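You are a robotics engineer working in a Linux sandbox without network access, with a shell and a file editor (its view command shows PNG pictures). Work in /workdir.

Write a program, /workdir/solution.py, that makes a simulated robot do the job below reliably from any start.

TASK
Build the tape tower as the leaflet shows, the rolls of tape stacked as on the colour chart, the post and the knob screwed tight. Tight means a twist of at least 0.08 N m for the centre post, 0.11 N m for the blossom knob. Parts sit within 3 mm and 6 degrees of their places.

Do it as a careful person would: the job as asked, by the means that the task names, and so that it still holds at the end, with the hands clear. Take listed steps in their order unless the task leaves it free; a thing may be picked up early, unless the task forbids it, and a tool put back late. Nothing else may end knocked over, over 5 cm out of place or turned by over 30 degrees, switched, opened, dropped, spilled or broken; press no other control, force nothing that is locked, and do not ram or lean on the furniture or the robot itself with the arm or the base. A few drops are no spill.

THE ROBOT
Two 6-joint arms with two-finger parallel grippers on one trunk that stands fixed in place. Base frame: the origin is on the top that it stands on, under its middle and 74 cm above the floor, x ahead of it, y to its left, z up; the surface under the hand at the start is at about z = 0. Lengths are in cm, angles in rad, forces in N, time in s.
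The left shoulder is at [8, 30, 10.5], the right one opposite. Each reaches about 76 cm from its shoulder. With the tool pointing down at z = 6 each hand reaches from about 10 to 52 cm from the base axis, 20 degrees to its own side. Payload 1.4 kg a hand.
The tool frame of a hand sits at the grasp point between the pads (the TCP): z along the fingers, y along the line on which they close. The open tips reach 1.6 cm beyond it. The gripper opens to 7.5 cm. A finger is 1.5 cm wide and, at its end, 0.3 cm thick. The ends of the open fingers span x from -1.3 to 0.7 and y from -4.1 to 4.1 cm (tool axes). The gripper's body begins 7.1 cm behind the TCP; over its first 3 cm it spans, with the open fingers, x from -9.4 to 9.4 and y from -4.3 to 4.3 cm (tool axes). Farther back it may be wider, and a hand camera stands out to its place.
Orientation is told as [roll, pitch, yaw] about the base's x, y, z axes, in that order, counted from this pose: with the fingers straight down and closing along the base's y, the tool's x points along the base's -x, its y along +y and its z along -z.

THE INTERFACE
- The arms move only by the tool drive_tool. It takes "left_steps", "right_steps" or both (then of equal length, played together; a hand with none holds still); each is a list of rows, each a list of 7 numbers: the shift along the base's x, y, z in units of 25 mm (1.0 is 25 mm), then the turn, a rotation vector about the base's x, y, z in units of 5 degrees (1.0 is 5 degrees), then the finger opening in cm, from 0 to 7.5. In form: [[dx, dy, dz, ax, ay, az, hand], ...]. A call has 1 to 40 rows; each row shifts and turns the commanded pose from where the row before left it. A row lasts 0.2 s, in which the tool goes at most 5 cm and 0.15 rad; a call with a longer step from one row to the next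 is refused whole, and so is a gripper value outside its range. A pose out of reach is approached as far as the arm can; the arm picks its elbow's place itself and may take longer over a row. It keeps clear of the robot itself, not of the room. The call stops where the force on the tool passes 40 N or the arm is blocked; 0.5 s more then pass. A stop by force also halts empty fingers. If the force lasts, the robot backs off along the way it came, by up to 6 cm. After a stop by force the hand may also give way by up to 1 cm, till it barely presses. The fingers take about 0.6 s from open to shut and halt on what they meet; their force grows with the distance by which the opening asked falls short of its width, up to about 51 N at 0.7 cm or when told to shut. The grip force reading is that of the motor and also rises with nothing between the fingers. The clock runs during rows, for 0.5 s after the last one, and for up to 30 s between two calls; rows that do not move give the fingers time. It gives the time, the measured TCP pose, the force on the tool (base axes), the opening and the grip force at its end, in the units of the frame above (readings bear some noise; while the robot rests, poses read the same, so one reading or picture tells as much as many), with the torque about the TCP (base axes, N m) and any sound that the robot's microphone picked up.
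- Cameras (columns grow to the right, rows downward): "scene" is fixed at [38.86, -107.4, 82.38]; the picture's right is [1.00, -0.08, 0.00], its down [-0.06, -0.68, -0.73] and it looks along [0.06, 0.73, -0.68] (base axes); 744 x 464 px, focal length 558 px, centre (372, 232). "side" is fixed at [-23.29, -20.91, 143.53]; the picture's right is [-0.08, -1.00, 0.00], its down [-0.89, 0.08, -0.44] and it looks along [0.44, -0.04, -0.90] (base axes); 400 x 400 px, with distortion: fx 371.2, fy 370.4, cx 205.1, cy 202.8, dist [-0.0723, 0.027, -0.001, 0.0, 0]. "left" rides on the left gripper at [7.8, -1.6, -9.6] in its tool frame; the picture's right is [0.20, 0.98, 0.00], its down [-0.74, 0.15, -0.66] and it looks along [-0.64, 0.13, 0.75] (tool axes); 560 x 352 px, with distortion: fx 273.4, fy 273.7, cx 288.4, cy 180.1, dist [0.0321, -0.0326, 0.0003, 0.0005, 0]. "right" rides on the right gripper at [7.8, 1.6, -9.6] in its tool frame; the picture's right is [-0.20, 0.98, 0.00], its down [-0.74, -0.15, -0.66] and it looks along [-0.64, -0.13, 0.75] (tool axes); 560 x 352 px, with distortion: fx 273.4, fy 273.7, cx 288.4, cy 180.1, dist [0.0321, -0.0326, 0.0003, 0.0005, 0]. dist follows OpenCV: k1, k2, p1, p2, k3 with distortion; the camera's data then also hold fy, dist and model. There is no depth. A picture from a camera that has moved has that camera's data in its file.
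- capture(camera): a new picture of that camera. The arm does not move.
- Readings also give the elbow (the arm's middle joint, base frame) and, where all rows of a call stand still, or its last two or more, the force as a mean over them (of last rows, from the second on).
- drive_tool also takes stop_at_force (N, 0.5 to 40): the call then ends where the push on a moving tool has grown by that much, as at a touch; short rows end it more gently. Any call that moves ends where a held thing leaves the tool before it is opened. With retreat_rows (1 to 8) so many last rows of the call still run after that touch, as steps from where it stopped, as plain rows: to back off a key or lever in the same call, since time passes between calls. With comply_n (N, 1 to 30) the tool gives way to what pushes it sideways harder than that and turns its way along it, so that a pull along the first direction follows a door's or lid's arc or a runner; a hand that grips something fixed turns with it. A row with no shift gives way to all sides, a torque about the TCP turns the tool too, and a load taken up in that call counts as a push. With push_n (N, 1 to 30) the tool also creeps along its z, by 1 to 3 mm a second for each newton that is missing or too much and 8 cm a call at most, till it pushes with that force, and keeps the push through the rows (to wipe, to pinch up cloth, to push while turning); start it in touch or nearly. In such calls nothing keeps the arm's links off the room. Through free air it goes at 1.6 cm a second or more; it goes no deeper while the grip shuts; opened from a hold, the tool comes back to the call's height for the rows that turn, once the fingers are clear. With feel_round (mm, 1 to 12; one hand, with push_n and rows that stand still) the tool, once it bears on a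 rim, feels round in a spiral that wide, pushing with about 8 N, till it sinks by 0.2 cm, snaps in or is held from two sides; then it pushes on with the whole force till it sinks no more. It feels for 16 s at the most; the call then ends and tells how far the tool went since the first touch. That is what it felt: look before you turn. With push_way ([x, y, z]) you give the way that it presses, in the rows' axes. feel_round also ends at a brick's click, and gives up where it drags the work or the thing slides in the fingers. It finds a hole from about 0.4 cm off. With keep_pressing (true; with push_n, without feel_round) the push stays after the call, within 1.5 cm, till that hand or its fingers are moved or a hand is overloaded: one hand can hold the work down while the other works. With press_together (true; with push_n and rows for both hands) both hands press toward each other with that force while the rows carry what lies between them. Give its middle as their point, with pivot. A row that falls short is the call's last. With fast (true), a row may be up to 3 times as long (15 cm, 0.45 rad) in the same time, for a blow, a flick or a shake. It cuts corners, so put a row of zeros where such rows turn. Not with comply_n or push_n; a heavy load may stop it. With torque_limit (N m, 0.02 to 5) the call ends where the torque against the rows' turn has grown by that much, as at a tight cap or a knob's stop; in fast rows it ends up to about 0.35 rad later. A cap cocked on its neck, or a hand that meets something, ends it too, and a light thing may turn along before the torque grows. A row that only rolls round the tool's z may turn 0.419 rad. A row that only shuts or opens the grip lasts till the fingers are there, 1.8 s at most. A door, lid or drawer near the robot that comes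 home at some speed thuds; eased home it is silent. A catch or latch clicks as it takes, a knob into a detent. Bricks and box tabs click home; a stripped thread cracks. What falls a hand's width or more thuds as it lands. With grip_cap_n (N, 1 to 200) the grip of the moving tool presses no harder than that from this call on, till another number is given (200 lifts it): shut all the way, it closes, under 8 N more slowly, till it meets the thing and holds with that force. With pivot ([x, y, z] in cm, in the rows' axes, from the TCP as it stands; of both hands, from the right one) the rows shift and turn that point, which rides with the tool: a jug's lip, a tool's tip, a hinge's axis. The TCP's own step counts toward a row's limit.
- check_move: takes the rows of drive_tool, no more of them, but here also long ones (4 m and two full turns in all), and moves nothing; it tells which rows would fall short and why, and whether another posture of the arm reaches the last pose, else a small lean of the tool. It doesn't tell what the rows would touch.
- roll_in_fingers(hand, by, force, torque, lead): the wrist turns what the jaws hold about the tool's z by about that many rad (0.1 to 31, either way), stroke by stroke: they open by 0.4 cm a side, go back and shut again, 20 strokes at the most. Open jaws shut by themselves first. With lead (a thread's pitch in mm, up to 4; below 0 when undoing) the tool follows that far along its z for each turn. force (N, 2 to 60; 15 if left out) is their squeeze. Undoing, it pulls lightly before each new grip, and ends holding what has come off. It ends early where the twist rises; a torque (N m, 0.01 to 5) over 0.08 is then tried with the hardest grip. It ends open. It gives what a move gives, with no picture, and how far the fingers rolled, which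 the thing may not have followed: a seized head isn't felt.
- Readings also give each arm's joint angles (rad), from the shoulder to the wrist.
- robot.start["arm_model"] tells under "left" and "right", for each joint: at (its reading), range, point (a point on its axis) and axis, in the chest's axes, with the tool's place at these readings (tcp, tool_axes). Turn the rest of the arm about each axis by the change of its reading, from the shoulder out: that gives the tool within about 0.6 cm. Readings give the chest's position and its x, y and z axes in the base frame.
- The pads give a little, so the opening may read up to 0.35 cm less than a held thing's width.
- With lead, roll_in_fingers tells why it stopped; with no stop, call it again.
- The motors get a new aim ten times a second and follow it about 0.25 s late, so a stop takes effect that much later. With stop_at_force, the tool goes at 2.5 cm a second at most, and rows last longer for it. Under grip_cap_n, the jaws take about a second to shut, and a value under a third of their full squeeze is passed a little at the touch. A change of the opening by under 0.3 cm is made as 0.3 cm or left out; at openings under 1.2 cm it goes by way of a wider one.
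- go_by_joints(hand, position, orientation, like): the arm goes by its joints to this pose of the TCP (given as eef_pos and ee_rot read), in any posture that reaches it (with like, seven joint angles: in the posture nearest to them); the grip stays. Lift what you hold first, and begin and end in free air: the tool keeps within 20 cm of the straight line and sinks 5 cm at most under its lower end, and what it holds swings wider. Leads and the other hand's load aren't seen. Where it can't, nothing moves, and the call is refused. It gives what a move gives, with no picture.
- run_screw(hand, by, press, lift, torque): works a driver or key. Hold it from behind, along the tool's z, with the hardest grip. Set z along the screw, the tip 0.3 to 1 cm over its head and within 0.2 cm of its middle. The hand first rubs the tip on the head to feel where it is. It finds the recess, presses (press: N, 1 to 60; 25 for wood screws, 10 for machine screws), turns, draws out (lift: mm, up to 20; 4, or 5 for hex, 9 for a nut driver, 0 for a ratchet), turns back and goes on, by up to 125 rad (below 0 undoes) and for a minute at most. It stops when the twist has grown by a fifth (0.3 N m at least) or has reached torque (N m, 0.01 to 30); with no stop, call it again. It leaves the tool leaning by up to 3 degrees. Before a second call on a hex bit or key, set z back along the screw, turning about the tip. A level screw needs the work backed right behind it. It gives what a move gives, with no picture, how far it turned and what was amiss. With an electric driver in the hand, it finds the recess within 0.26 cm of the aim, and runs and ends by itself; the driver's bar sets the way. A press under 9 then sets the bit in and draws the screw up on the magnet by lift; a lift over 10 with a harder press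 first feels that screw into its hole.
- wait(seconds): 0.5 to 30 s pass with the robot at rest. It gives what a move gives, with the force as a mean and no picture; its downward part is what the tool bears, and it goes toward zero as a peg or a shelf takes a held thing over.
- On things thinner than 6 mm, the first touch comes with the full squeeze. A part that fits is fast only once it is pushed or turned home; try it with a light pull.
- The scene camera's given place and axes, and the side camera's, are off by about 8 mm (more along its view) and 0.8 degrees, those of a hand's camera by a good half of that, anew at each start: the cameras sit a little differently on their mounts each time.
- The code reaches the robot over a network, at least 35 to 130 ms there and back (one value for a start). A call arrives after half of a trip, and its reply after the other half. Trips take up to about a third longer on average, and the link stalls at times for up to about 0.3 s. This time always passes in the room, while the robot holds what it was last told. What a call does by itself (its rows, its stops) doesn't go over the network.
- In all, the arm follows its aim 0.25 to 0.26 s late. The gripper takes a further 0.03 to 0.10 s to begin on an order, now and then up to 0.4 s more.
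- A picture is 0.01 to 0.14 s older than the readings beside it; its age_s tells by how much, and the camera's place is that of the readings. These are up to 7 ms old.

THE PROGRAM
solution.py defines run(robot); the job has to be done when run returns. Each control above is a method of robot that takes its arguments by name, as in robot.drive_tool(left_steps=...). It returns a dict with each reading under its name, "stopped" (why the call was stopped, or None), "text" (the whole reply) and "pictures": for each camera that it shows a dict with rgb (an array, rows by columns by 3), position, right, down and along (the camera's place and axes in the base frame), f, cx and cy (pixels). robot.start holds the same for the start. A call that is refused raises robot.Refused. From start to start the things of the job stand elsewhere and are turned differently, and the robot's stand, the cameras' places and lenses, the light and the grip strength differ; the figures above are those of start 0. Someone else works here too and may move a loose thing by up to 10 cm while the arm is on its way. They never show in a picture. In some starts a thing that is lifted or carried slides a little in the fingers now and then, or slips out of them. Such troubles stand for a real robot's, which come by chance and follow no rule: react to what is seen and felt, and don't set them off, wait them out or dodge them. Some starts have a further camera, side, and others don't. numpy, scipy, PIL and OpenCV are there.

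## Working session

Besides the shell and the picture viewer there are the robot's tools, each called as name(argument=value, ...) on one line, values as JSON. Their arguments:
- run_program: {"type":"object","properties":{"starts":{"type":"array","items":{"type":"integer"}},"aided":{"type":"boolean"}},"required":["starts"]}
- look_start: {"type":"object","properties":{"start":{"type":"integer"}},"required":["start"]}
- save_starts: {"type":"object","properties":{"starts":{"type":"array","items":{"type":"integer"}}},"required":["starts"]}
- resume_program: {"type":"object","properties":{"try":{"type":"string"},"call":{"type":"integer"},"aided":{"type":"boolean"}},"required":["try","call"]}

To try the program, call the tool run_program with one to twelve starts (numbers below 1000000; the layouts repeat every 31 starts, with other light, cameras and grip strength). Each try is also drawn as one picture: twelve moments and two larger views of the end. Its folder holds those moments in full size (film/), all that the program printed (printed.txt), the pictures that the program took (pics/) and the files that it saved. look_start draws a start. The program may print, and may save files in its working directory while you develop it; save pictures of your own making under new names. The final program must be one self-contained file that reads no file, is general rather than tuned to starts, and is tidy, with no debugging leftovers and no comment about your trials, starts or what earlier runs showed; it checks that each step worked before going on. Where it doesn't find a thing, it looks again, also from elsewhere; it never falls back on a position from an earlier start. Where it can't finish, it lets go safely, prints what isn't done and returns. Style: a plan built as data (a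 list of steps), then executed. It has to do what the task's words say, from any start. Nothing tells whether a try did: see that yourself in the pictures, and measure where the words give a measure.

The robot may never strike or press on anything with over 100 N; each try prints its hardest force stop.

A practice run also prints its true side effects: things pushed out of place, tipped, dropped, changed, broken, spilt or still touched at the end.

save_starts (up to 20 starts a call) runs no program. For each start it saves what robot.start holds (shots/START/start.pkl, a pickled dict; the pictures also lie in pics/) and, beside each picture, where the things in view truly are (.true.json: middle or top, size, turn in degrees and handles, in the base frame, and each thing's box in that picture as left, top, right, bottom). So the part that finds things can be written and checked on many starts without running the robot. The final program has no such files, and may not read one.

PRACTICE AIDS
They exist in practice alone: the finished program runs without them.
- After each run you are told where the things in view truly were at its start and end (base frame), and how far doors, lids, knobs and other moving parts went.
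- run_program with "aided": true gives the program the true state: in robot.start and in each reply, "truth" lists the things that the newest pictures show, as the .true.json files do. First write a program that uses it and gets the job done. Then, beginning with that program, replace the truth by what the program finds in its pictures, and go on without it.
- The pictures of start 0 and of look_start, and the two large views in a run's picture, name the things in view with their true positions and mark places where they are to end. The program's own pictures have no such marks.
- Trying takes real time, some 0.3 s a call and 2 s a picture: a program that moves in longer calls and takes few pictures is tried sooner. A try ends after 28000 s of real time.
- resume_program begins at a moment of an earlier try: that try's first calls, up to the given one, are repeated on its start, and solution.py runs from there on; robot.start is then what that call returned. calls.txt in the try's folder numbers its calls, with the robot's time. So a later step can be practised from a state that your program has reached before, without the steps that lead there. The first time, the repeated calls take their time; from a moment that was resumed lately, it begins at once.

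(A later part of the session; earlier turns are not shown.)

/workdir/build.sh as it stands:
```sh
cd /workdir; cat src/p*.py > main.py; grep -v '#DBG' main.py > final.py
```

```bash
cd /workdir && cat src/p6_look.py src/p7_plan.py; cat nt.sh tr.sh; cat rig.py
```

```text
# ------------------------------------------------------------ looking round

class Scout:
    """Takes the hand camera round the table."""

    # Swing toward the mast, reach, height, tilt and turn of the hand, for the first look round.
    TOUR = [(70, 19, 15, 0, 60), (65, 20, 17, 5, 0), (35, 24, 14, 0, 105), (32, 22, 17, 5, 0),
            (10, 25, 20, 15, 0), (0, 26, 14, 15, 55), (-10, 26, 14, 15, -55), (-32, 22, 17, 5, 0),
            (-35, 24, 14, 0, -105), (-65, 22, 17, 5, 0), (-70, 22, 15, 0, -55)]
    ABOVE_ALL = ROD_TOP + 0.6

    def __init__(self, robot, side):
        self.arm = Arm(robot, side)
        self.eye = Eye(self.arm)
        idle = Eye(Arm(robot, "left" if side == "right" else "right"))
        self.bench = Bench(self.eye, mast_columns() + arm_columns(idle))
        self.foot = self.arm.linkage.foot

    def go(self, pose, space):
        self.arm.travel(space.route(self.arm.angles, self.arm.posture(pose)))

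    def tour(self):
        """Look round from near the arm's foot; tells whether this arm has the base in its reach."""
        self.eye.adopt(View(self.arm.robot.start["pictures"][self.arm.side]), OPEN)
        start = self.arm.pose
        self.arm.glide(Pose([*start.at[:2], max(start.at[2], 15)], tool_axes(bearing(start.at - self.foot), 8 * DEG)))
        inward = -np.sign(self.foot[1]) * DEG
        space = self.bench.space(floor=self.ABOVE_ALL)
        for swing, reach, height, tilt, spin in self.TOUR[::1 if self.arm.angles[0] / inward > -20 else -1]:
            pose = Pose(self.foot + reach * heading(swing * inward) + UP * height,
                        tool_axes((swing + spin) * inward, tilt * DEG))
            if space.gap([pose]) > 1.3:
                self.go(pose, space)
                self.eye.look()
        self.eye.adjust()
        return self.bench.find_base(self.eye.views) and apart(self.bench.tower.pose.at, self.foot) < 46

    def survey(self):
        """Place the boards and the parts, and look further till nothing is missing."""
        self.bench.find_boards()
        for view in self.eye.views:
            self.bench.update(view)
        for _ in range(10):
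            if self.bench.complete():
                break
            self.peer(self.bench.unseen(self.bench.tower.pose.at, 40))
        self.eye.calibrate()
        self.bench.find_base(self.eye.views)
        self.bench.find_boards()
        self.bench.note_extent()
        self.eye.stop_learning()

    def outlooks(self):
        """Poses of the tool from which to look at the table."""
        for swing, reach, height, tilt, spin in itertools.product(
                range(-105, 106, 15), (16, 24, 32, 40, 48, 55), (13.5, 18), (0, 15, 30), (0, -50, 50, -105, 105)):
            pose = Pose(self.foot + reach * heading(swing * DEG) + UP * height, tool_axes((swing + spin) * DEG, tilt * DEG))
            angles = self.arm.linkage.solve(pose, margin=4 * DEG)
            if angles is not None:
                yield pose, angles

    def peer(self, interest):
        """Look from where the patches of most interest show best."""
        bench, lens, now = self.bench, self.eye.latest, self.arm.angles
        chosen = np.argsort(-interest)[:250]
        cells, interest = bench.cells[chosen] + UP, interest[chosen]
        scored = []
        for pose, angles in self.outlooks():
            camera = pose @ self.eye.mount()
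            rays = cells - camera.at
            grains = (rays ** 2).sum(1) / -rays[:, 2] / lens.focal[0]
            pixels = lens.project(cells, camera)
            shown = np.isfinite(lens.sample(pixels + [[[-14, -14]], [[14, -14]], [[-14, 14]], [[14, 14]]])[..., 0]).all(0)
            gains = interest * shown * np.clip((0.36 - grains) / 0.2, 0, 1) / (1 + 0.1 * length(angles - now))
            scored.append((gains, pose, camera))
        scored = sorted(scored, key=lambda entry: -entry[0].sum())[:120]
        scored.sort(key=lambda entry: -entry[0] @ bench.in_sight(entry[2].at, cells))
        space = bench.space(floor=self.ABOVE_ALL)
        gains, pose, _ = next((entry for entry in scored if space.gap([entry[1]]) > 2), (None, None, None))
        if pose is None:
            bench.grains[chosen[:60]] = 0.12
            return None
        self.go(pose, bench.space())
        view = self.eye.look()
        bench.update(view)
        bench.grains[chosen[gains > 0]] = np.minimum(bench.grains[chosen[gains > 0]], 0.25)
        return view


def working_sides(start):
    """Both arms' names, first that of the arm on whose side the scene camera shows the rolls."""
    view = View(start["pictures"]["scene"])
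    middle = np.array([(x, y, 0.0) for x in range(10, 50, 2) for y in range(-45, 45, 2)])
    view.develop(np.nanmedian(view.sample(view.project(middle), view.rgb), 0))
    rolls = filter(None, (sighting(view, "roll", guess) for guess in first_guesses(view, "roll")))
    return ("left", "right") if sum(seen.pose.at[1] for seen in rolls) > 0 else ("right", "left")


# ---------------------------------------------------------- choosing a grip

# How a kind of part is gripped: at which height, how far beyond the TCP, its width
# there, with what force, and how far the fingers may lean when it is set in place.
Grip = namedtuple("Grip", "height depth width force lean")
GRIPS = {
    "post": Grip(5.2, 0.0, 1.9, 22, 26 * DEG),
    "spindle": Grip(5.3, 0.0, 2.6, 22, 31 * DEG),
    "roll": Grip(1.1, 0.9, 4.0, 14, 36 * DEG),
    "plate": Grip(1.4, 0.9, 2.9, 28, 36 * DEG),
    "knob": Grip(1.2, 0.9, 3.25, 22, 21 * DEG),
}
SCREWS = ("post", "knob")
WIDE, LOOSE = 2.6, 1.1  # by how much the fingers open beyond a part to take it, and to let it go
HOVER = 7.5
LEAST_GAP = 0.25

# Where a part is to be set down: its pose there, and the heights above that at
# which it may bump into something on the way, the highest first.
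Goal = namedtuple("Goal", "pose ledges")
# How it gets there: its pose with the yaw chosen, and from how high it is let go.
Placing = namedtuple("Placing", "pose drop")


# Where shut fingers can hook a part to draw it nearer: how far beyond its middle, and how high.
HOOKS = {"roll": (-ROLL_BORE, ROLL_HEIGHT), "plate": (HUB_RADIUS, HUB_TOP), "knob": (1.4, KNOB_HEIGHT)}


def hook_pose(part, axes):
    """The tool with the underside of its shut fingers on a part's edge."""
    beyond, height = HOOKS[part.kind]
    outward = heading(bearing(axes[:, 2]))
    under = np.cross(axes[:, 2], np.cross(outward, UP))
    return Pose(part.pose.at + beyond * outward + height * UP - 0.45 * axes[:, 2] - 0.35 * under, axes)


def grip_pose(part, yaw, tilt):
    grip, axes = GRIPS[part.kind], tool_axes(yaw, tilt)
    return Pose(part.pose.place(UP * grip.height) - grip.depth * axes[:, 2], axes)


def facing(tool):
    """The yaw and the tilt of a tool whose fingers close along a level line."""
    yaw = bearing(tool.axes[:, 1]) - 90 * DEG
    return yaw, math.atan2(tool.axes[:, 2] @ heading(yaw), -tool.axes[2, 2])


def backed(tool, rise):
    """The tool raised, and drawn back the more, the more it leans."""
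    return tool.shifted(rise * (UP - tool.axes[:, 2] * [1, 1, 0]))


def cheapest(candidates, surcharge):
    """The best of some (cost, choice) pairs, and its cost; the surcharge is only worked out where it can matter."""
    best, least = None, np.inf
    for cost, choice in sorted(candidates, key=lambda candidate: candidate[0]):
        if cost >= least:
            break
        cost += surcharge(choice)
        if cost < least:
            best, least = choice, cost
    return best, least


def gap_cost(gap, wanted):
    return np.inf if gap < LEAST_GAP else 2 * max(0.0, 1 - gap / wanted) ** 2


def shunning(part, tool):
    """What it costs to come at a part in much the same way as has failed before."""
    return 3 * sum(length(tool.to(failed)[1]) < 22 * DEG for failed in part.failures)


class Planner:
    """Chooses how to hold a part so that it can be both taken and set down."""

    def __init__(self, bench):
        self.bench, self.linkage = bench, bench.eye.arm.linkage

    def strain(self, tool):
        """How awkward a pose of the tool is; infinite if it is out of reach."""
        angles = self.linkage.solve(tool)
        if angles is None:
            return np.inf
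        spare = np.minimum(angles - self.linkage.limits[:, 0], self.linkage.limits[:, 1] - angles).min()
        return (0.25 * angles[5] ** 2 + 0.3 * angles[4] ** 2 + ((facing(tool)[1] - 10 * DEG) / (30 * DEG)) ** 2 / 2
                + max(0, 1 - angles[2] / (35 * DEG)) ** 2 + max(0, 1 - spare / (12 * DEG)) ** 2)

    def crowding(self, part, tool):
        """What it costs to bring the open fingers down round a part; infinite if they would hit something."""
        space = self.bench.space(part, opening=GRIPS[part.kind].width + WIDE, floor=part.pose.at[2])
        way = [backed(tool, rise) for rise in (0, 1.2, 2.5, 5, HOVER)]
        return gap_cost(space.gap(way[:1]), LEAST_GAP) + gap_cost(space.gap(way, floor=False), 1.4)

    def grasp(self, part, goal):
        """The tool's pose for taking a part, to a goal if one is given; None if there is none."""
        radial, placings = bearing(part.pose.at - self.linkage.foot), {}

        def surcharge(tool):
            cost, hold = self.crowding(part, tool), tool.inverse() @ part.pose
            if goal is None or cost == np.inf:
                return cost
            key = tuple((hold.axes if part.kind == "plate" else hold.axes[:, 2]).round(2).ravel())
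            if key not in placings:
                placings[key] = self.placing(part, hold, goal)[1]
            return cost + placings[key]

        tools = [grip_pose(part, radial + spin * DEG, tilt * DEG) for spin in range(-120, 121, 15) for tilt in range(-35, 46, 5)]
        return cheapest([(self.strain(tool) + shunning(part, tool), tool) for tool in tools], surcharge)[0]

    def placing(self, part, hold, goal, slack=0.0):
        """How to set a held part down, and what that costs."""
        grip, tool = GRIPS[part.kind], hold.inverse()
        yaw, tilt = facing(tool)
        if goal.ledges and abs(tilt) > grip.lean + slack:
            return None, np.inf
        space = self.bench.space(part, opening=grip.width + LOOSE)
        top = max(goal.ledges, default=0.0) + 3
        drops = np.arange(0, top - 2.9, 0.5) if part.kind == "roll" else [0.0]
        if part.kind == "plate" and goal.ledges:
            yaws = goal.pose.yaw + np.arange(3) * 120 * DEG
        else:
            yaws = bearing(goal.pose.at - self.linkage.foot) - yaw + np.arange(-120, 121, 15) * DEG

        def surcharge(placing):
            way = [placing.pose.shifted(UP * rise) @ tool for rise in np.linspace(placing.drop, top, 6)]
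            if part.kind in SCREWS and goal.ledges:
                way += [placing.pose.turned(-UP * spin * DEG) @ tool for spin in (30, 60, 90)]
            return gap_cost(space.gap(way), 0.8) + self.strain(way[5]) / 2

        poses = [upright(goal.pose.at, yaw) for yaw in yaws]
        return cheapest([(strain / 2 + 0.6 * drop, Placing(pose, drop))
                         for pose in poses for strain in [self.strain(pose @ tool)] for drop in drops], surcharge)

    def arc(self, seat):
        """Poses of the tool, 8 degrees apart, for the longest clockwise stroke on a screw."""
        part = Part(seat.kind, self.bench.tower.place(seat))
        space = self.bench.space(seat, opening=GRIPS[seat.kind].width + 1.6)
        radial, arcs = bearing(part.pose.at - self.linkage.foot), []
        for tilt in np.arange(0, 26, 5) * DEG:
            tools = [grip_pose(part, radial + spin * DEG, tilt) for spin in range(104, -105, -8)]
            free = [self.strain(tool) < np.inf and space.gap([tool], floor=False) > 0.9 for tool in tools]
            arcs += [[tool for tool, _ in run] for ok, run in itertools.groupby(zip(tools, free), lambda pair: pair[1]) if ok]
        return min(arcs, key=lambda arc: 2 * np.mean([self.strain(tool) for tool in arc]) - len(arc), default=[])

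    def haul(self, part):
        """The tool's axes for hooking a part, and the shift that draws it nearer; None if it can't be done."""
        space, outward = self.bench.space(part, opening=0.0, floor=part.pose.at[2]), bearing(part.pose.at - self.linkage.foot)
        distance = max(apart(part.pose.at, self.linkage.foot) - 59, 5)

        def surcharge(haul):
            tool, shift = hook_pose(part, haul[0]), haul[1]
            way = [backed(tool, rise) for rise in (3, 6)] + [tool.shifted(shift * share) for share in np.linspace(0, 1, 6)]
            swept = np.array([part_balls(part.kind, part.pose.shifted(shift * share)) for share in np.linspace(0.2, 1, 8)])
            return (gap_cost(space.gap(way, floor=False), 1.4) + gap_cost(space.gap(way), 0.5)
                    + min(3, gap_cost(column_gaps(swept, space.columns).min(), 1.5)))

        hauls = [(tool_axes(outward + swerve * DEG, tilt * DEG, roll * DEG), -distance * heading(outward + swerve * DEG))
                 for swerve in range(-45, 46, 15) for tilt in range(30, 71, 5) for roll in (-90, 90)]
        return cheapest([(self.strain(tool) + shunning(part, tool), haul) for haul in hauls * (part.kind in HOOKS)
                         for tool in [hook_pose(part, haul[0])]], surcharge)[0]

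    def free_spot(self, part, hold):
        """A placing on a free patch of the table, from where the part is easy to take."""
        bench, radius = self.bench, KINDS[part.kind].radius
        spots = bench.cells[bench.on_table(bench.cells)]
        columns = [column for column in bench.columns() if column[3] < 15]
        room = np.minimum.reduce([np.min([np.linalg.norm(spots[:, :2] - c[:2], axis=1) - c[2] for c in columns], 0)]
                                 + [board_distances(spots, board) for board in bench.boards]) - radius
        costs = (np.maximum(1 - room / 6, 0) ** 2 * 6 + ((np.linalg.norm(spots - self.linkage.foot, axis=1) - 40) / 14) ** 2
                 + np.linalg.norm(spots - part.pose.at, axis=1) / 50)
        spot, _ = cheapest(zip(costs[room > 1.2], spots[room > 1.2]),
                           lambda spot: 0 if self.placing(part, hold, Goal(Pose(spot), ()))[0] else np.inf)
        return None if spot is None else self.placing(part, hold, Goal(Pose(spot), ()))[0]
# nt.sh run[.start] [from [to]] : notes only, with call numbers; PAT filters
F=$(python3 -c "import rig;print(rig.folder('$1'))")
awk -v a=${2:-0} -v b=${3:-999999} '/^[0-9]+ /{n=$1; if(match($0,/-> t[0-9.]+/)) t=substr($0,RSTART+4,RLENGTH-4); if(n>=a&&n<=b&&($0~/STOP|REFUSED/||$0~/ \| /)) print substr($0,1,300); next} {if(n>=a&&n<=b){sub(/^   # /,""); print n, $0}}' $F/trace.txt | grep -Ev "${NOT:- low }" | grep -E "${PAT:-.}" | sed 's/  */ /g; s/\[ /[/g; s/ \]/]/g; s/-0\. /0 /g; s/-0\.\]/0]/g; s/\([ []-\?\)0\./\1./g' | cut -c1-${W:-200}
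# tr.sh run[.start] fromcall [tocall]
F=$(python3 -c "import rig;print(rig.folder('$1'))")
sed -n "/^$2 /,/^${3:-999999} /p" $F/trace.txt | sed 's/capture camera=.*/cap/' | sed -e 's/drive_tool [rl]=//; s/, / /g' | tr '\n' '@' | sed 's/@   # / #/g; s/@/\n/g' | cut -c1-${W:-230}
"""dev harness: records calls, replays them for resume / offline debugging."""
import pickle, json, os, glob, time, sys
import numpy as np
class End(BaseException): pass
class Refused(Exception): pass
def read(path):
    out=[]
    with open(path,'rb') as f:
        while True:
            try: out.append(pickle.load(f))
            except EOFError: return out
def folder(n):
    a,_,b=str(n).partition('.'); return glob.glob('/workdir/runs/%03d_start%s'%(int(a),b or '*'))[0]
def brief(k,side=None):
    o={}
    for a,b in k.items():
        if a.endswith('_steps'):
            r=np.array(b); o[a[0]]='n%d d%s r%s w%.1f'%(len(r),(r[:,:3].sum(0)*2.5).round(2).tolist(),(r[:,3:6].sum(0)*5).round(1).tolist(),r[-1,6])
        else: o[a]=np.round(b,2).tolist() if isinstance(b,(list,float)) else b
    return ' '.join(f'{a}={b}' for a,b in o.items())
class Tape:
    def __init__(s,robot=None,past=None,upto=None,record=True):
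        s.robot=robot; s.n=0
        s.past=read(folder(past)+'/tape.pkl') if past is not None else [('start',{},dict(robot.start))]
        if upto is not None: s.past=s.past[:upto+1]
        s.start=s.past[0][2]; s.Refused=robot.Refused if robot else Refused
        s.out=open('tape.pkl','wb') if robot and record else None
        s.txt=open('trace.txt','w') if robot and record else None
        s.put(s.past[0]); s.last=s.start
    def put(s,e):
        if s.out: pickle.dump(e,s.out); s.out.flush()
    def note(s,*a):
        t=' '.join(str(x) for x in a)
        if s.txt: s.txt.write('   # '+t+'\n'); s.txt.flush()
        elif not getattr(s,'quiet',0): print('   #',s.n,t)
    @property
    def live(s): return s.n+1>=len(s.past)
    def __getattr__(s,name):
        if name.startswith('_') or name in('quiet',): raise AttributeError(name)
        def call(**k):
            s.n+=1
            if s.n<len(s.past):
                e=s.past[s.n]
                if e[0]!=name: raise End(f'replay diverged at {s.n}: {e[0]} vs {name}')
                r=e[2]; k=e[1]
            elif s.robot is None: raise End('tape over')
            else:
                try: r=dict(getattr(s.robot,name)(**k))
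                except s.Refused as x: r=str(x)
            s.put((name,k,r))
            if s.txt:
                line=f'{s.n} {name} {brief(k)}'
                if isinstance(r,str): line+=' REFUSED '+r
                elif 'time' in r:
                    h=k.get('hand') or ('left' if 'left_steps' in k else 'right' if 'right_steps' in k else getattr(s,'_h','right')); s._h=h
                    line+=f" -> t{r['time']} {r[h+'_eef_pos']} F{r[h+'_force']} T{r[h+'_torque']} w{r[h+'_width']}/{r[h+'_finger_force']}"
                    extra=[l for l in r['text'].split('\n') if not l.startswith(('left_','right_','time:','chest','left joints','right joints'))]
                    if r['stopped']: line+=' STOP '+str(r['stopped'])[:200]
                    extra=[l for l in extra if not r['stopped'] or str(r['stopped'])[:40] not in l]
                    if extra: line+=' | '+' | '.join(extra)[:400]
                s.txt.write(line+'\n'); s.txt.flush()
            if isinstance(r,str): raise s.Refused(r)
            if 'time' in r: s.last=r
            return r
        return call
def wrap(robot):
    open('used.py','w').write(open('/workdir/main.py').read())
    if robot.start.get('time',1)>0 :
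        n,c=json.load(open('/workdir/resume.json')); return Tape(robot,n,c)
    return Tape(robot)
def use(run):
    """load the version of main that made this run (unless NEW=1)"""
    import importlib.util
    if os.environ.get('NEW'): import main; return main
    spec=importlib.util.spec_from_file_location('main',folder(run)+'/used.py'); m=importlib.util.module_from_spec(spec); sys.modules['main']=m; spec.loader.exec_module(m); return m
```

```bash
cd /workdir && cat src/p2_vision.py
```

```text
# ------------------------------------------------------------------ vision

# A picture is split into three layers, all of which count from the table's own
# colour: brightness, warmth (red over blue) and pinkness (both over green).
BRIGHT, WARM, PINK = np.eye(3)
CARD = np.array([0.22, -0.1, 0.0])  # the layers of a roll's core
TIP = np.array([0.55, 0.1, 1.35])  # the fingertip's corner that faces the camera
Edges = namedtuple("Edges", "points along outward colour")
Fit = namedtuple("Fit", "pose share count")


def finger_pieces(opening):
    """Convex pieces, in tool axes, that cover both fingers and their rail."""
    half = opening / 2
    sections = [(1.55, -0.7, 0.3), (-1.4, -2.8, 0.75), (-4.7, -5.2, 2.7), (-7.0, -8.0, 2.7)]
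    corners = [[(x, half + y, z) for x in (0.6, back) for y in (0, thick)] for z, back, thick in sections]
    pieces = [np.array(a + b) * [1, side, 1] for a, b in zip(corners, corners[1:]) for side in (-1, 1)]
    rail = itertools.product((0.6, -9.0), (-half - 2.6, half + 2.6), (-6.3, -8.5))
    return pieces + [np.array(list(rail))]


class View:
    """A picture, and the pose that its camera is taken to have had."""

    def __init__(self, picture):
        self.rgb = cv2.GaussianBlur(picture["rgb"].astype(np.float32), (0, 0), 0.6)
        self.focal = np.array([picture["f"], picture.get("fy", picture["f"])])
        self.centre = np.array([picture["cx"], picture["cy"]]) - 0.5
        self.dist = np.array(picture.get("dist", np.zeros(5)), float)
        axes = squared(np.stack([picture["right"], picture["down"], picture["along"]], 1))
        self.given = self.pose = Pose(picture["position"], axes)
        self.angles = None
        self.opening = 0.0
        self.layers = None

    def develop(self, table, blind=()):
        """Work out the layers; blind lists convex bodies (camera axes) to leave out."""
        r, g, b = np.moveaxis(self.rgb / np.float32(table), 2, 0)
        self.layers = np.stack([(r + g + b) / 3, r - b, (r + b) / 2 - g], 2)
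        mask = np.zeros(r.shape, np.uint8)
        for body in blind:
            cv2.fillConvexPoly(mask, cv2.convexHull(self.project(body, Pose()).round().astype(np.int32)), 1)
        self.layers[cv2.dilate(mask, np.ones((5, 5), np.uint8)) > 0] = np.nan

    def project(self, points, pose=None):
        pose = pose or self.pose
        local = (points - pose.at) @ pose.axes
        depth = np.maximum(local[..., 2], 1e-3)
        x, y = local[..., 0] / depth, local[..., 1] / depth
        k1, k2, p1, p2 = self.dist[:4]
        rr = np.minimum(x * x + y * y, 2.0)
        gain = 1 + rr * (k1 + k2 * rr)
        bent = [x * gain + 2 * p1 * x * y + p2 * (rr + 2 * x * x),
                y * gain + 2 * p2 * x * y + p1 * (rr + 2 * y * y)]
        return np.clip(np.stack(bent, -1) * self.focal + self.centre, -5000, 5000)

    def sample(self, pixels, image=None):
        """Values at these pixels; NaN outside the picture and behind the fingers."""
        image = self.layers if image is None else image
        flat = pixels.reshape(-1, 2).astype(np.float32)
        grid = np.pad(flat, ((0, 512 - len(flat) % 512), (0, 0))).reshape(-1, 512, 2)
        values = cv2.remap(image, grid, None, cv2.INTER_LINEAR,
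                           borderMode=cv2.BORDER_CONSTANT, borderValue=[np.nan] * 4)
        return values.reshape(-1, *image.shape[2:])[:len(flat)].reshape(pixels.shape[:-1] + image.shape[2:])

    def tones(self, points):
        """The layers at places in the room, made independent of how much light falls there."""
        values = self.sample(self.project(points))
        level = np.maximum(values[..., :1], 0) + 0.1
        return np.concatenate([np.log(level), values[..., 1:] / level], -1)

    def grain(self, points):
        """How many cm of the table one pixel covers at these places, at worst."""
        rays = points - self.pose.at
        distance = np.linalg.norm(rays, axis=-1)
        return distance ** 2 / np.maximum(-rays[..., 2], 1e-3) / self.focal[0]

    def sees(self, points):
        return np.isfinite(self.sample(self.project(np.asarray(points, float)))[..., 0])

    def bare(self, points):
        """The share of these places that has the table's colour."""
        bright, warm, pink = self.tones(points).T
        alike = (np.abs(warm) < 0.12) & (np.abs(pink) < 0.04) & (bright > -0.8)
        return alike.sum() / max(np.isfinite(bright).sum(), len(points) / 3)


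# Outlines. Each gives the edges of a part, in its own axes, as seen from a place.
# The colour of an edge is the mix of layers that is higher on its inner side.

def rim(eye, radius, height, colour, half=0, at=(0, 0, 0), count=32):
    """A level circle; half = 1 keeps the side near the eye, -1 the far side."""
    outward, toward = circle(count), (eye - at) * [1, 1, 0]
    if half:
        outward = outward[half * (outward @ toward - radius) > 0.12 * length(toward)]
    return Edges(at + outward * radius + UP * height, np.cross(UP, outward), outward,
                 np.tile(colour, (len(outward), 1)))


def flanks(eye, radius, low, high, colour, at=(0, 0, 0), count=10):
    """The two straight sides of an upright cylinder."""
    spread = math.acos(min(1, radius / max(apart(eye, at), 1e-6)))
    outward = np.repeat([heading(bearing(eye - at) + s * spread) for s in (-1, 1)], count, 0)
    heights = np.tile(np.linspace(low, high, count), 2)
    return Edges(at + outward * radius + UP * heights[:, None], np.tile(UP, (2 * count, 1)), outward,
                 np.tile(colour, (2 * count, 1)))


def border(points, colour):
    """A closed level line that runs anticlockwise."""
    along = np.roll(points, -1, 0) - np.roll(points, 1, 0)
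    along /= np.linalg.norm(along, axis=1, keepdims=True)
    return Edges(points, along, np.cross(along, UP), np.tile(colour, (len(points), 1)))


def joined(*edges):
    return Edges(*map(np.concatenate, zip(*edges)))


def peg_place(index):
    """Place of a peg on the base, or of a hole in the plate; the first lies along x."""
    return PEG_CIRCLE * heading(index * 120 * DEG)


def ring_outline(eye):
    return rim(eye, ROLL_BORE - 0.0013 * length(eye), ROLL_HEIGHT, -0.6 * BRIGHT, count=40)


def roll_outline(eye, tone):
    colour, core = (mix / max(length(mix), 1e-6) for mix in (tone * [0.25, 1, 1], (CARD - tone) * [0.6, 1, 1]))
    edges = [ring_outline(eye), rim(eye, ROLL_RADIUS, ROLL_HEIGHT, colour, -1),
             rim(eye, ROLL_RADIUS, 0.03, colour, 1), flanks(eye, ROLL_RADIUS, 0.4, 1.1, colour, count=3)]
    if length(eye) < 18 and length(CARD - tone) > 0.25:
        edges.append(rim(eye, ROLL_CORE, ROLL_HEIGHT, core, count=40))
    return joined(*edges)


def spindle_outline(eye):
    return joined(flanks(eye, SPINDLE_RADIUS, 0.4, 6.0, WARM, count=14), rim(eye, SPINDLE_RADIUS, 0.1, WARM, 1),
                  rim(eye, 1.05, SHOULDER, WARM, -1, count=20))


def post_outline(eye):
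    return joined(flanks(eye, POST_RADIUS, 0.4, 6.3, WARM, count=14), rim(eye, POST_RADIUS, 0.07, WARM, 1),
                  rim(eye, POST_RADIUS, SHOULDER - 0.07, WARM, -1, count=20))


def peg_outline(eye, at=(0, 0, 0)):
    return joined(rim(eye, PEG_RADIUS, PEG_TOP - 0.03, WARM, -1, at, 20),
                  rim(eye, PEG_RADIUS, BASE_TOP + 0.08, WARM, 1, at, 20),
                  flanks(eye, PEG_RADIUS, BASE_TOP + 0.3, PEG_TOP - 0.3, WARM, at, 4))


def disc_outline(eye):
    return joined(rim(eye, BASE_RADIUS - 0.03, BASE_TOP - 0.06, 0.15 * BRIGHT - WARM, -1, count=72),
                  rim(eye, BASE_RADIUS, 0.2, 0.15 * BRIGHT - WARM, 1, count=36))


def base_outline(eye):
    return joined(disc_outline(eye), *(peg_outline(eye, peg_place(k)) for k in range(3)))


def plate_outline(eye):
    corners = [[peg_place(k) + PLATE_CORNER * heading((k * 120 + a) * DEG) for a in range(-60, 61, 20)]
               for k in range(3)]
    line = np.concatenate([np.r_[corners[k], np.linspace(corners[k][-1], corners[(k + 1) % 3][0], 12)[1:-1]]
                           for k in range(3)])
    edge = border(line, 1.5 * PINK)
    edge.points[:, 2] = np.where(((eye - line) * edge.outward).sum(1) > 0, 0.02, PLATE_THICKNESS - 0.02)
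    holes = [rim(eye, 0.4, PLATE_THICKNESS, -0.6 * BRIGHT, 0, peg_place(k), 12) for k in range(3)]
    return joined(edge, *holes, rim(eye, 0.29, HUB_TOP, -0.6 * BRIGHT, count=12))


def knob_outline(eye):
    petal = [(-32, 1.07), (-27, 1.3), (-20, 1.52), (-10, 1.66), (0, 1.58), (10, 1.66), (20, 1.52), (27, 1.3), (32, 1.07)]
    line = np.array([r * heading((72 * k + a) * DEG) + UP * KNOB_HEIGHT for k in range(5) for a, r in petal])
    return joined(rim(eye, 0.33, KNOB_HEIGHT, 1.5 * PINK, count=20), border(line, 0.6 * BRIGHT - 0.6 * WARM))


def hidden(eye, points, posts):
    """Which points lie behind one of these upright cylinders (x, y, radius, foot, top)."""
    covered = np.zeros(len(points), bool)
    rays = eye - points
    for x, y, radius, foot, top in posts:
        offset = points[:, :2] - (x, y)
        a, b = (rays[:, :2] ** 2).sum(1) + 1e-9, (offset * rays[:, :2]).sum(1)
        reach = b * b - a * ((offset ** 2).sum(1) - (radius + 0.15) ** 2)
        root = np.sqrt(np.maximum(reach, 0))
        enter, leave = np.maximum((-b - root) / a, 0.01), np.minimum((-b + root) / a, 1)
        ends = np.sort([points[:, 2] + rays[:, 2] * enter, points[:, 2] + rays[:, 2] * leave], 0)
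        covered |= (reach > 0) & (leave > enter) & (ends[0] < top + 0.1) & (ends[1] > foot)
    return covered


def trace(view, pose, outline, reach, posts):
    """Seek an outline's edges within reach pixels of where a pose puts them."""
    edges = outline(pose.inverse().place(view.pose.at))
    points = pose.place(edges.points)
    pixels = view.project(points)
    along = view.project(pose.place(edges.points + 0.01 * edges.along)) - pixels
    along /= np.linalg.norm(along, axis=1, keepdims=True) + 1e-12
    normal = along[:, ::-1] * [1, -1]
    normal *= np.sign(((view.project(pose.place(edges.points + 0.01 * edges.outward)) - pixels) * normal)
                      .sum(1, keepdims=True))
    steps = np.arange(-reach - 1, reach + 1.01, 0.5)
    line = pixels[:, None] + steps[:, None] * normal[:, None]
    values = sum(view.sample(line + side * along[:, None]) for side in (-0.8, 0, 0.8)) / 3
    seen = np.isfinite(values[:, np.abs(steps) <= 2, 0]).all(1) & ~hidden(view.pose.at, points, posts)
    level = np.fmax(np.fmax.reduce(values[..., 0], 1), 0.3)
    profile = (values * edges.colour[:, None]).sum(2) / level[:, None]
    fall = np.nan_to_num(profile[:, :-2] - profile[:, 2:])
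    steps, rows = steps[1:-1], np.arange(len(points))
    best = np.argmax((fall * np.exp(-0.4 * (steps / reach) ** 2))[:, 1:-1], 1) + 1
    before, peak, after = (fall[rows, best + k] for k in (-1, 0, 1))
    between = np.clip(0.5 * (before - after) / np.minimum(before - 2 * peak + after, -1e-6), -1, 1)
    found = pixels + (steps[best] + 0.5 * between)[:, None] * normal
    keep = seen & (peak > 0.028) & (peak >= np.maximum(before, after))
    return edges.points[keep], found[keep], normal[keep], int(seen.sum())


def fit(views, pose, outline, spread, posts=(), reaches=(6, 4, 2.5, 2), start=None, yaw=0.0):
    """Fit an outline to the edges in some views.

    spread tells how far the pose may be off: three shifts and three turns, in axes turned by yaw.
    The answer holds the share of the visible outline that lies on an edge.
    """
    axes = np.kron(np.eye(2), turn_z(yaw))
    stiffness = axes / np.maximum(spread, 1e-5) ** 2 @ axes.T
    prior, pose = pose, start or pose
    misses, seen = np.zeros(0), 0
    for reach in reaches:
        traces = [(view, *trace(view, pose, outline, reach, posts)) for view in views]
        seen = sum(t[4] for t in traces)
        for scale in (reach / 2, reach / 4, reach / 4):
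            slopes, misses = [], []
            for view, points, found, normal, _ in traces:
                placed = pose.place(points)
                pixels = view.project(placed)
                slope = np.stack([((view.project(placed + 1e-3 * axis) - pixels) * normal).sum(1) / 1e-3
                                  for axis in np.eye(3)], 1)
                slopes.append(np.c_[slope, np.cross(placed - pose.at, slope)])
                misses.append(((found - pixels) * normal).sum(1))
            slopes, misses = np.concatenate(slopes), np.concatenate(misses)
            weights = 1 / (1 + (misses / scale) ** 2) ** 2
            step = np.linalg.solve(slopes.T @ (slopes * weights[:, None]) + stiffness,
                                   slopes.T @ (weights * misses) + stiffness @ np.concatenate(pose.to(prior)))
            pose = pose.turned(step[3:]).shifted(step[:3])
    count = int((np.abs(misses) < 0.9).sum())
    return Fit(pose, count / max(seen, 1), count)


def freedom(level=0.0, height=0.0, lean=0.0, yaw=0.0):
    return np.array([level, level, height, lean, lean, yaw])


# Finding parts. Every place on the table is scored by how much it looks like a part.

def table_grid(view, step, height, coarsest):
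    """A level grid round the camera's footprint, and which of its points show well."""
    x, y = np.meshgrid(np.arange(-16, 96, step), np.arange(-100, 100, step), indexing="ij")
    points = np.stack([x, y, np.full(x.shape, height)], -1)
    rough = points[::8, ::8]
    shown = view.sees(rough) & (view.grain(rough) < coarsest)
    if not shown.any():
        return points[:8, :8], np.zeros((8, 8), bool)
    rows, columns = (np.flatnonzero(shown.any(axis)) * 8 for axis in (1, 0))
    points = points[max(rows[0] - 16, 0):rows[-1] + 16, max(columns[0] - 16, 0):columns[-1] + 16]
    return points, view.grain(points) < coarsest


def peaks(score, least, width):
    highest = cv2.dilate(score, np.ones((width, width), np.uint8))
    found = sorted(zip(*np.nonzero((score >= highest) & (score > least))), key=lambda k: -score[k])
    return found[:40]


def ring_places(view):
    """Places where a bright card core rings a darker hole."""
    step = 0.14
    points, good = table_grid(view, step, ROLL_HEIGHT, 0.6)
    bright = np.ascontiguousarray(view.tones(points)[..., 0], np.float32)
    dy, dx = (np.nan_to_num(cv2.Sobel(bright, cv2.CV_32F, *order)) / (8 * step) for order in ((1, 0), (0, 1)))
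    score = np.zeros(bright.shape, np.float32)
    for x, y, _ in circle(16):
        rise = np.clip((dx * x + dy * y - 0.7 * np.abs(dx * y - dy * x)) / 0.7, 0, 1).astype(np.float32)
        moves = (np.float32([[1, 0, -r * y / step], [0, 1, -r * x / step]]) for r in (1.2, 1.35, 1.5, 1.65))
        score += np.maximum.reduce([cv2.warpAffine(rise, move, rise.shape[::-1]) for move in moves]) / 16
    return [points[k] * [1, 1, 0] for k in peaks(cv2.GaussianBlur(score, (0, 0), 1) * good, 0.42, 19)]


def contrast_places(view, pairs, gate, step=0.3, least=0.45):
    """Places where pairs of points differ in colour as a part's would.

    Points are (toward the camera, sideways, up). A pair is (inner, outer, colour);
    gate, if given, is (height, colour), which must be above 1 at the part's middle.
    """
    points, good = table_grid(view, step, 0.0, 0.6)
    if gate:
        good &= np.nan_to_num(view.tones(points + UP * gate[0]) @ gate[1]) > 1
    places = points[good]
    toward = (view.pose.at - places) * [1, 1, 0]
    toward /= np.linalg.norm(toward, axis=1, keepdims=True) + 1e-9
    frames = np.stack([toward, np.cross(UP, toward), np.tile(UP, (len(places), 1))], 1)
    score = np.zeros(good.shape, np.float32)
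    for inner, outer, colour in pairs:
        difference = view.tones(places + inner @ frames) - view.tones(places + outer @ frames)
        score[good] += np.clip(np.nan_to_num(difference @ colour), -0.5, 1) / len(pairs)
    return [points[k] for k in peaks(cv2.GaussianBlur(score, (0, 0), 0.7), least, int(2.4 / step) | 1)]


def column_pairs(radius, colour):
    pairs = [((0, side * (radius - 0.35), z), (0, side * (radius + 0.45), z))
             for side in (-1, 1) for z in (0.7, 2.0, 3.3, 4.6, 5.9)]
    pairs += [((radius, y, 0.7), (radius + 0.7, y, 0)) for y in (-0.4, 0, 0.4)]
    pairs += [((radius, y, 5.7), (-radius - 0.5, 1.6 * y, 7.2)) for y in (-0.5, 0.5)]
    return [(np.array(a), np.array(b), colour) for a, b in pairs]


def disc_pairs(inner, outer, colour, count=12):
    """Pairs between two level circles, each given as (radius, height)."""
    return [(way * inner[0] + UP * inner[1], way * outer[0] + UP * outer[1], colour) for way in circle(count)]


def best_yaw(view, at, radius, height, colour, count=3):
    """The yaw at which so many marks on a circle show the most of a colour."""
    ring = circle(30 * count)
    tones = np.stack([view.tones(at + ring * radius * share + UP * height) @ colour for share in (0.94, 1, 1.06)])
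    tones = np.where(np.isfinite(tones), tones, np.nanmedian(np.r_[tones.ravel(), 0]))
    folded = tones.sum(0).reshape(count, 30).sum(0)
    return bearing(ring[np.argmax(sum(np.roll(folded, k) * (6 - abs(k)) for k in range(-5, 6)))])


def knob_yaw(view, at):
    return wrapped(best_yaw(view, at, 1.2, KNOB_HEIGHT, WARM - BRIGHT, 5) + 36 * DEG, 72 * DEG)


def first_guesses(view, kind):
    """Rough poses of all that looks like a part of this kind."""
    if kind == "roll":
        return [upright(at) for at in ring_places(view)]
    if kind == "spindle":
        return [upright(at) for at in contrast_places(view, column_pairs(SPINDLE_RADIUS, WARM / 0.2), (3.3, WARM / 0.08))]
    if kind == "post":
        return [upright(at) for at in contrast_places(view, column_pairs(POST_RADIUS, WARM / 0.5), (3.3, WARM / 0.35), 0.25)]
    if kind == "knob":
        pairs = (disc_pairs((0.1, KNOB_HEIGHT), (0.85, KNOB_HEIGHT), PINK / 0.15 - BRIGHT)
                 + disc_pairs((0.9, KNOB_HEIGHT), (2.5, 1.0), BRIGHT / 0.5 - WARM / 0.25))
        return [upright(at, knob_yaw(view, at))
                for at in contrast_places(view, pairs, (KNOB_HEIGHT, PINK / 0.05), 0.15, 0.6)]
    if kind == "plate":
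        pairs = disc_pairs((3.2, PLATE_THICKNESS), (7.3, 0.3), PINK / 0.15, 18)
        return [upright(at, best_yaw(view, at, 5.5, PLATE_THICKNESS, PINK))
                for at in contrast_places(view, pairs, (PLATE_THICKNESS, PINK / 0.08))]
    pairs = disc_pairs((BASE_RADIUS - 0.7, BASE_TOP), (BASE_RADIUS + 1.3, 1.0), BRIGHT / 1.5 - WARM / 0.16, 24)
    return [upright(at, best_yaw(view, at, PEG_CIRCLE, BASE_TOP + 0.7, WARM))
            for at in contrast_places(view, pairs, None, 0.6, 0.35)]


def tape_tone(view, pose):
    """The colour of a roll's tape, as layers counted from the table round it."""
    top = pose.place(circle(36) * 1.86 + UP * ROLL_HEIGHT)
    round_it = np.concatenate([circle(24) * radius for radius in (3.4, 4.2)]) + pose.at * [1, 1, 0]
    tape, table = (view.sample(view.project(points), view.rgb)[view.sees(points)] for points in (top, round_it))
    if len(tape) < 8 or len(table) < 8:
        return None
    r, g, b = np.log((np.median(tape, 0) + 12) / (np.median(table, 0) + 12))
    return np.array([(r + g + b) / 3, r - b, (r + b) / 2 - g])


def tape_mismatch(tone, colour):
    """How unlike a tape this tone is; blur and the camera may make it paler or deeper."""
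    tone, tape = tone * [1, 1, 1.5], np.array(TAPES[colour]) * [1, 1, 1.5]
    return length(tone - tape * np.clip(tone @ tape / (tape @ tape), 0.6, 1.25))


# What is known of each kind of part. columns are upright cylinders (x, y, radius, foot, top)
# that make up its shape; at its skin points it shows a warmth and a pinkness within limits;
# after a turn by period it looks the same.
Kind = namedtuple("Kind", "count radius columns outline period skin warmth pinkness")
SHAFT = np.linspace(0.8, 5.8, 12)[:, None] * UP
KINDS = {
    "base": Kind(1, BASE_RADIUS, [(0, 0, BASE_RADIUS, 0, BASE_TOP), (0, 0, 0.3, 0, STUD_TOP)]
                 + [(*peg_place(k)[:2], PEG_RADIUS, 0, PEG_TOP) for k in range(3)],
                 base_outline, 120 * DEG, circle(24) * 7.3 + UP * BASE_TOP, (-0.4, -0.07), (-0.03, 0.09)),
    "plate": Kind(1, 6.0, [(0, 0, 4.1, 0, PLATE_THICKNESS), (0, 0, HUB_RADIUS, 0, HUB_TOP)]
                  + [(*peg_place(k)[:2] * out, 4.1 - 2.4 * out, 0, PLATE_THICKNESS) for k in range(3) for out in (0.6, 1)],
                  plate_outline, 120 * DEG, circle(18) * 2.7 + UP * PLATE_THICKNESS, (-0.25, 0.25), (0.09, 0.35)),
    "post": Kind(1, POST_RADIUS, [(0, 0, POST_RADIUS, 0, SHOULDER), (0, 0, 0.3, SHOULDER, ROD_TOP)],
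                 post_outline, None, SHAFT, (0.52, 1.1), (-0.22, -0.03)),
    "spindle": Kind(3, SPINDLE_RADIUS, [(0, 0, SPINDLE_RADIUS, 0, SHOULDER), (0, 0, 0.35, SHOULDER, PIN_TOP)],
                    spindle_outline, None, SHAFT, (0.12, 0.6), (-0.11, 0.02)),
    "knob": Kind(1, KNOB_RADIUS, [(0, 0, KNOB_RADIUS, 0, KNOB_HEIGHT)],
                 knob_outline, 72 * DEG, circle(12) * 0.8 + UP * KNOB_HEIGHT, (-0.35, -0.04), (-0.02, 0.12)),
    "roll": Kind(12, ROLL_RADIUS, [(0, 0, ROLL_RADIUS, 0, ROLL_HEIGHT)],
                 ring_outline, None, circle(24) * 1.8 + UP * ROLL_HEIGHT, (-2, 2), (-2, 2)),
}
Sighting = namedtuple("Sighting", "pose weight tone")


def outline_of(kind, tone=None):
    return KINDS[kind].outline if tone is None else functools.partial(roll_outline, tone=tone)


def sighting(view, kind, guess, posts=()):
    """A part fitted near a guess; None unless it looks like one that lies on the table."""
    looks, tone = KINDS[kind], None
    if view.bare(guess.at + np.concatenate([circle(24) * (looks.radius + out) for out in (1.4, 2.2)])) < 0.25:
        return None
    reach = float(np.clip(0.9 / view.grain(guess.at), 6, 12))
    height = 0.3 * (view.grain(guess.at) < 0.11)
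    found = fit([view], guess, looks.outline, freedom(1, height, yaw=0.3 if looks.period else 0), posts, (reach, 5, 2.5, 2))
    if kind == "roll":
        tone = tape_tone(view, found.pose)
        if tone is None:
            return None
        found = fit([view], found.pose, outline_of(kind, tone), freedom(0.5, height), posts, (2.5, 2))
    skin = view.tones(found.pose.place(looks.skin))
    skin = skin[np.isfinite(skin[:, 0])]
    if found.share < (0.42 if kind == "base" else 0.5) or found.count < 20 or len(skin) < 4:
        return None
    _, warmth, pinkness = np.median(skin, 0)
    if not (looks.warmth[0] < warmth < looks.warmth[1] and looks.pinkness[0] < pinkness < looks.pinkness[1]):
        return None
    return Sighting(found.pose, found.count * found.share / view.grain(found.pose.at) ** 2, tone)


# The leaflet and the chart lean back behind the parts. Each is known by marks:
# places on it and next to it, with weights for paper, print, warmth and pinkness.
Board = namedtuple("Board", "pose width height lean marks")


def on_board(lean, side, up):
    return np.array([up * math.sin(lean), side, up * math.cos(lean)])


def leaflet_board():
    lean, marks = 30 * DEG, []
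    for side in np.linspace(-20.3, 20.3, 9):
        marks += [(on_board(lean, side, 0.8), (1, 0, 0, 0)), (np.array([-1.6, side, 0]), (-1, 0, 0, 0))]
        marks += [(on_board(lean, side, up), (0, 1, 0, 0)) for up in (5, 12)]
    for sense, up in itertools.product((-1, 1), (1.5, 4, 7)):
        marks += [(on_board(lean, sense * side, up), (sign, sign, 0, 0)) for side, sign in ((20.3, 0.7), (22.4, -0.7))]
    return Board(None, 42.0, 30.0, lean, marks)


def chart_board():
    lean, marks = 20 * DEG, []
    for peg, colours in CHART.values():
        for up, colour in zip((5.3, 8.4, 11.5), colours):
            hue = np.array(TAPES[colour][1:])
            weights = (-1, 0, *(hue / length(hue) / 0.6 * (length(hue) > 0.3)))
            marks += [(on_board(lean, 7.4 * (1 - peg) + across, up + along), weights)
                      for across, along in ((-2.7, -0.9), (2.7, -0.9), (0, 1.1))]
    marks += [(on_board(lean, side, up), (1, 0, 0, 0)) for side in (-11.4, 11.4) for up in (2.3, 5.3, 8.4)]
    marks += [(on_board(lean, side, up), (sign, 0, 0, 0))
              for side in (-8, -3.7, 3.7, 8) for up, sign in ((0.6, -1), (1.8, 1), (3.1, 1))]
    return Board(None, 24.0, 19.3, lean, marks)


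def paper_layers(view):
    """Where a picture shows paper, and printed paper; then its warmth and pinkness."""
    level = np.maximum(view.layers[..., 0], 0) + 0.1
    warm, pink = view.layers[..., 1] / level, view.layers[..., 2] / level
    paper = np.clip((-warm - 0.02) / 0.06, 0, 1) * (level > 0.7) * (np.abs(pink) < 0.08) * (warm > -0.35)
    square = np.ones((5, 5), np.uint8)
    ink = cv2.morphologyEx(np.nan_to_num(np.log(level)), cv2.MORPH_BLACKHAT, square) > 0.12
    ink &= cv2.dilate(np.isnan(level).astype(np.uint8), square) == 0
    printed = np.clip(cv2.GaussianBlur(np.float32(ink), (0, 0), 9) / 0.04, 0, 1)
    return np.stack([paper, printed * paper, warm, pink], 2).astype(np.float32)


def find_board(views, board, frame):
    """The board with its pose, sought behind the origin of a frame; None if it doesn't show."""
    points, weights = map(np.array, zip(*board.marks))
    images = [paper_layers(view) for view in views]

    def score(places):
        values = np.array([np.clip((view.sample(view.project(places), image) * weights).sum(-1), -1, 1)
                           for view, image in zip(views, images)])
        return (np.nansum(values, 0) / (np.isfinite(values).sum(0) + 0.5)).mean(1)

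    poses = np.array(list(itertools.product(np.arange(12, 40, 1.5), np.arange(-54, 55, 2.5), np.arange(-32, 33, 8) * DEG)))
    changes = np.array(list(itertools.product((-1, 0, 1), (-1.5, 0, 1.5), (-4 * DEG, 0, 4 * DEG))))
    for step in (1.0, 0.7, 0.4, 0.2, 0.0):
        cos, sin = np.cos(poses[:, 2:]), np.sin(poses[:, 2:])
        places = frame.place(np.stack([poses[:, :1] + cos * points[:, 0] - sin * points[:, 1],
                                       poses[:, 1:2] + sin * points[:, 0] + cos * points[:, 1],
                                       0 * cos + points[:, 2]], -1))
        scores = np.concatenate([score(batch) for batch in np.array_split(places, 1 + len(places) // 500)])
        best = poses[np.argsort(-scores)[:12]]
        poses = (best[:, None] + step * changes).reshape(-1, 3)
    back, left, yaw = best[0]
    return board._replace(pose=frame @ upright([back, left, 0], yaw)) if scores.max() > 0.22 else None


def fingertips(views):
    """Pixels of the two open fingertips, which stay put while the background changes."""
    grey = np.percentile([view.rgb.mean(2) for view in views], 70, axis=0).astype(np.float32)
    rows, columns = grey.shape
    fine = cv2.resize(grey, None, fx=4, fy=4, interpolation=cv2.INTER_CUBIC)
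    dark = fine < (np.percentile(grey[rows // 2:], 20) + np.median(grey[rows // 4:rows // 2])) / 2
    _, labels = cv2.connectedComponents(dark.astype(np.uint8))
    y, x = np.nonzero(np.isin(labels, labels[-8][dark[-8]]))
    tips = []
    for side in (x < 2 * columns + 40, x >= 2 * columns + 40):
        top = y[side].min()
        tips.append((x[side & (y <= top + 6)].mean(), top - 0.5))
    return (np.array(tips) + 0.5) / 4 - 0.5
```

```bash
cd /workdir && sh build.sh && echo '["30.0",252]' > resume.json && sh nt.sh 30.0 240 275 && sed -n '/^251 /,/^254 /p' runs/030_start0/trace.txt | cut -c1-200
```

```text
240 REST spindle .05 (0, 0) .0
243 tower [. .03 -.02] -.5 z -.08 .62 72
243 CONFIRM spindle [0 0 .02] .2 .67 31
243 DONE set a spindle on the back right peg
243 fetch spindle [33.44 -2.4 0] r 39 [45.17 15.]
245 hover True [.03 .06 .]
248 near [.12 .13 -.02] .53 54 [.05 -.01 -.01] .51 26
251 hold [-.08 .03 -.23]
254 tower [-.03 .04 .02] .3 z -.06 .76 111
254 inhand [.01 -.02 .] [.4 -.3 .] .78 25
256 tower [-.01 .07 .01] .2 z -.05 .77 98
256 inhand [-.02 .01 .] [.1 -.2 .] .66 21
266 REST spindle .72 (0, 0) .0
267 tower [-.02 -.03 -.03] .0 z -.08 .75 84
267 inhand [.01 -.01 .] [0 -.1 0] .62 20
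270 tower [.03 .02 .01] .0 z -.07 .74 92
270 inhand [0 . .] [. -.1 0] .53 17
251 drive_tool r=n3 d[0.0, 0.0, 0.0] r[0.0, 0.0, 0.0] w0.0 grip_cap_n=22 -> t328.0 [33.6, -1.56, 5.28] F[0.4, 0.3, 0.8] T[-0.01, 0.03, -0.01] w2.58/18.3
   # hold [-0.08  0.03 -0.23]
252 drive_tool r=n3 d[-0.41, -0.57, 2.99] r[0.1, -0.1, -0.1] w0.0 -> t329.2 [33.09, -2.18, 7.83] F[-0.3, -0.6, -1.4] T[0.04, -0.03, 0.0] w2.58/18.1
253 drive_tool r=n15 d[5.31, -23.18, 3.39] r[-0.7, -0.1, -37.9] w0.0 -> t332.9 [38.35, -25.23, 11.79] F[1.4, -1.0, 2.5] T[-0.03, 0.07, -0.01] w2.58/18.4
254 capture camera=right
```

resume_program(try="030_start0", call=252)

```text
start 0: the program ran to its end; ended at 566 s after 218 calls; force stops 0; side effects: tower spindle is still touched; picture: runs/031_start0/film.png
truly, at the start (base frame, cm): wooden spindle middle [33.7, -1.7, 3.8], turned 128.0 degrees; wooden spindle middle [26.1, -18.8, 3.8], turned 13.0 degrees; wooden spindle middle [36.5, -9.5, 3.8], turned -79.0 degrees; red tape roll middle [16.6, 1.2, 0.8], turned -29.0 degrees; orange tape roll middle [47.9, -41.3, 0.8], turned 20.0 degrees; yellow tape roll middle [26.6, 18.9, 0.8], turned -113.0 degrees; white tape roll middle [24.3, -24.9, 0.8], turned -140.0 degrees; blue tape roll middle [65.6, -28.3, 0.8], turned 90.0 degrees; teal tape roll middle [26.2, 4.7, 0.8], turned -7.0 degrees; green tape roll middle [59.4, -16.7, 0.8], turned -130.0 degrees; grey tape roll middle [12.7, -5.6, 0.8], turned -140.0 degrees; black tape roll middle [25.3, -6.2, 0.8], turned 47.0 degrees; brown tape roll middle [41.1, -58.7, 0.8], turned -61.0 degrees; purple tape roll middle [47.3, -3.6, 0.8], turned 106.0 degrees; pink tape roll middle [43.3, -49.6, 0.8], turned 124.0 degrees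; pink top plate middle [72.7, -39.1, 1.0], turned 45.0 degrees
truly, at the end (base frame, cm): wooden spindle middle [38.8, -25.3, 9.1], turned 90.0 degrees; wooden spindle middle [40.6, -17.2, 5.8], turned 38.0 degrees; wooden spindle middle [46.8, -22.7, 5.8], turned -100.0 degrees; red tape roll middle [16.6, 1.2, 0.8], turned -29.0 degrees; orange tape roll middle [47.9, -41.3, 0.8], turned 20.0 degrees; yellow tape roll middle [26.6, 18.9, 0.8], turned -113.0 degrees; white tape roll middle [24.3, -24.9, 0.8], turned -140.0 degrees; blue tape roll middle [65.6, -28.3, 0.8], turned 90.0 degrees; teal tape roll middle [26.2, 4.7, 0.8], turned -7.0 degrees; green tape roll middle [59.4, -16.7, 0.8], turned -130.0 degrees; grey tape roll middle [12.7, -5.6, 0.8], turned -140.0 degrees; black tape roll middle [25.3, -6.2, 0.8], turned 47.0 degrees; brown tape roll middle [41.1, -58.7, 0.8], turned -61.0 degrees; purple tape roll middle [47.3, -3.6, 0.8], turned 106.0 degrees; pink tape roll middle [43.3, -49.6, 0.8], turned 124.0 degrees; pink top plate middle [72.7, -39.1, 1.0], turned 45.0 degrees
```

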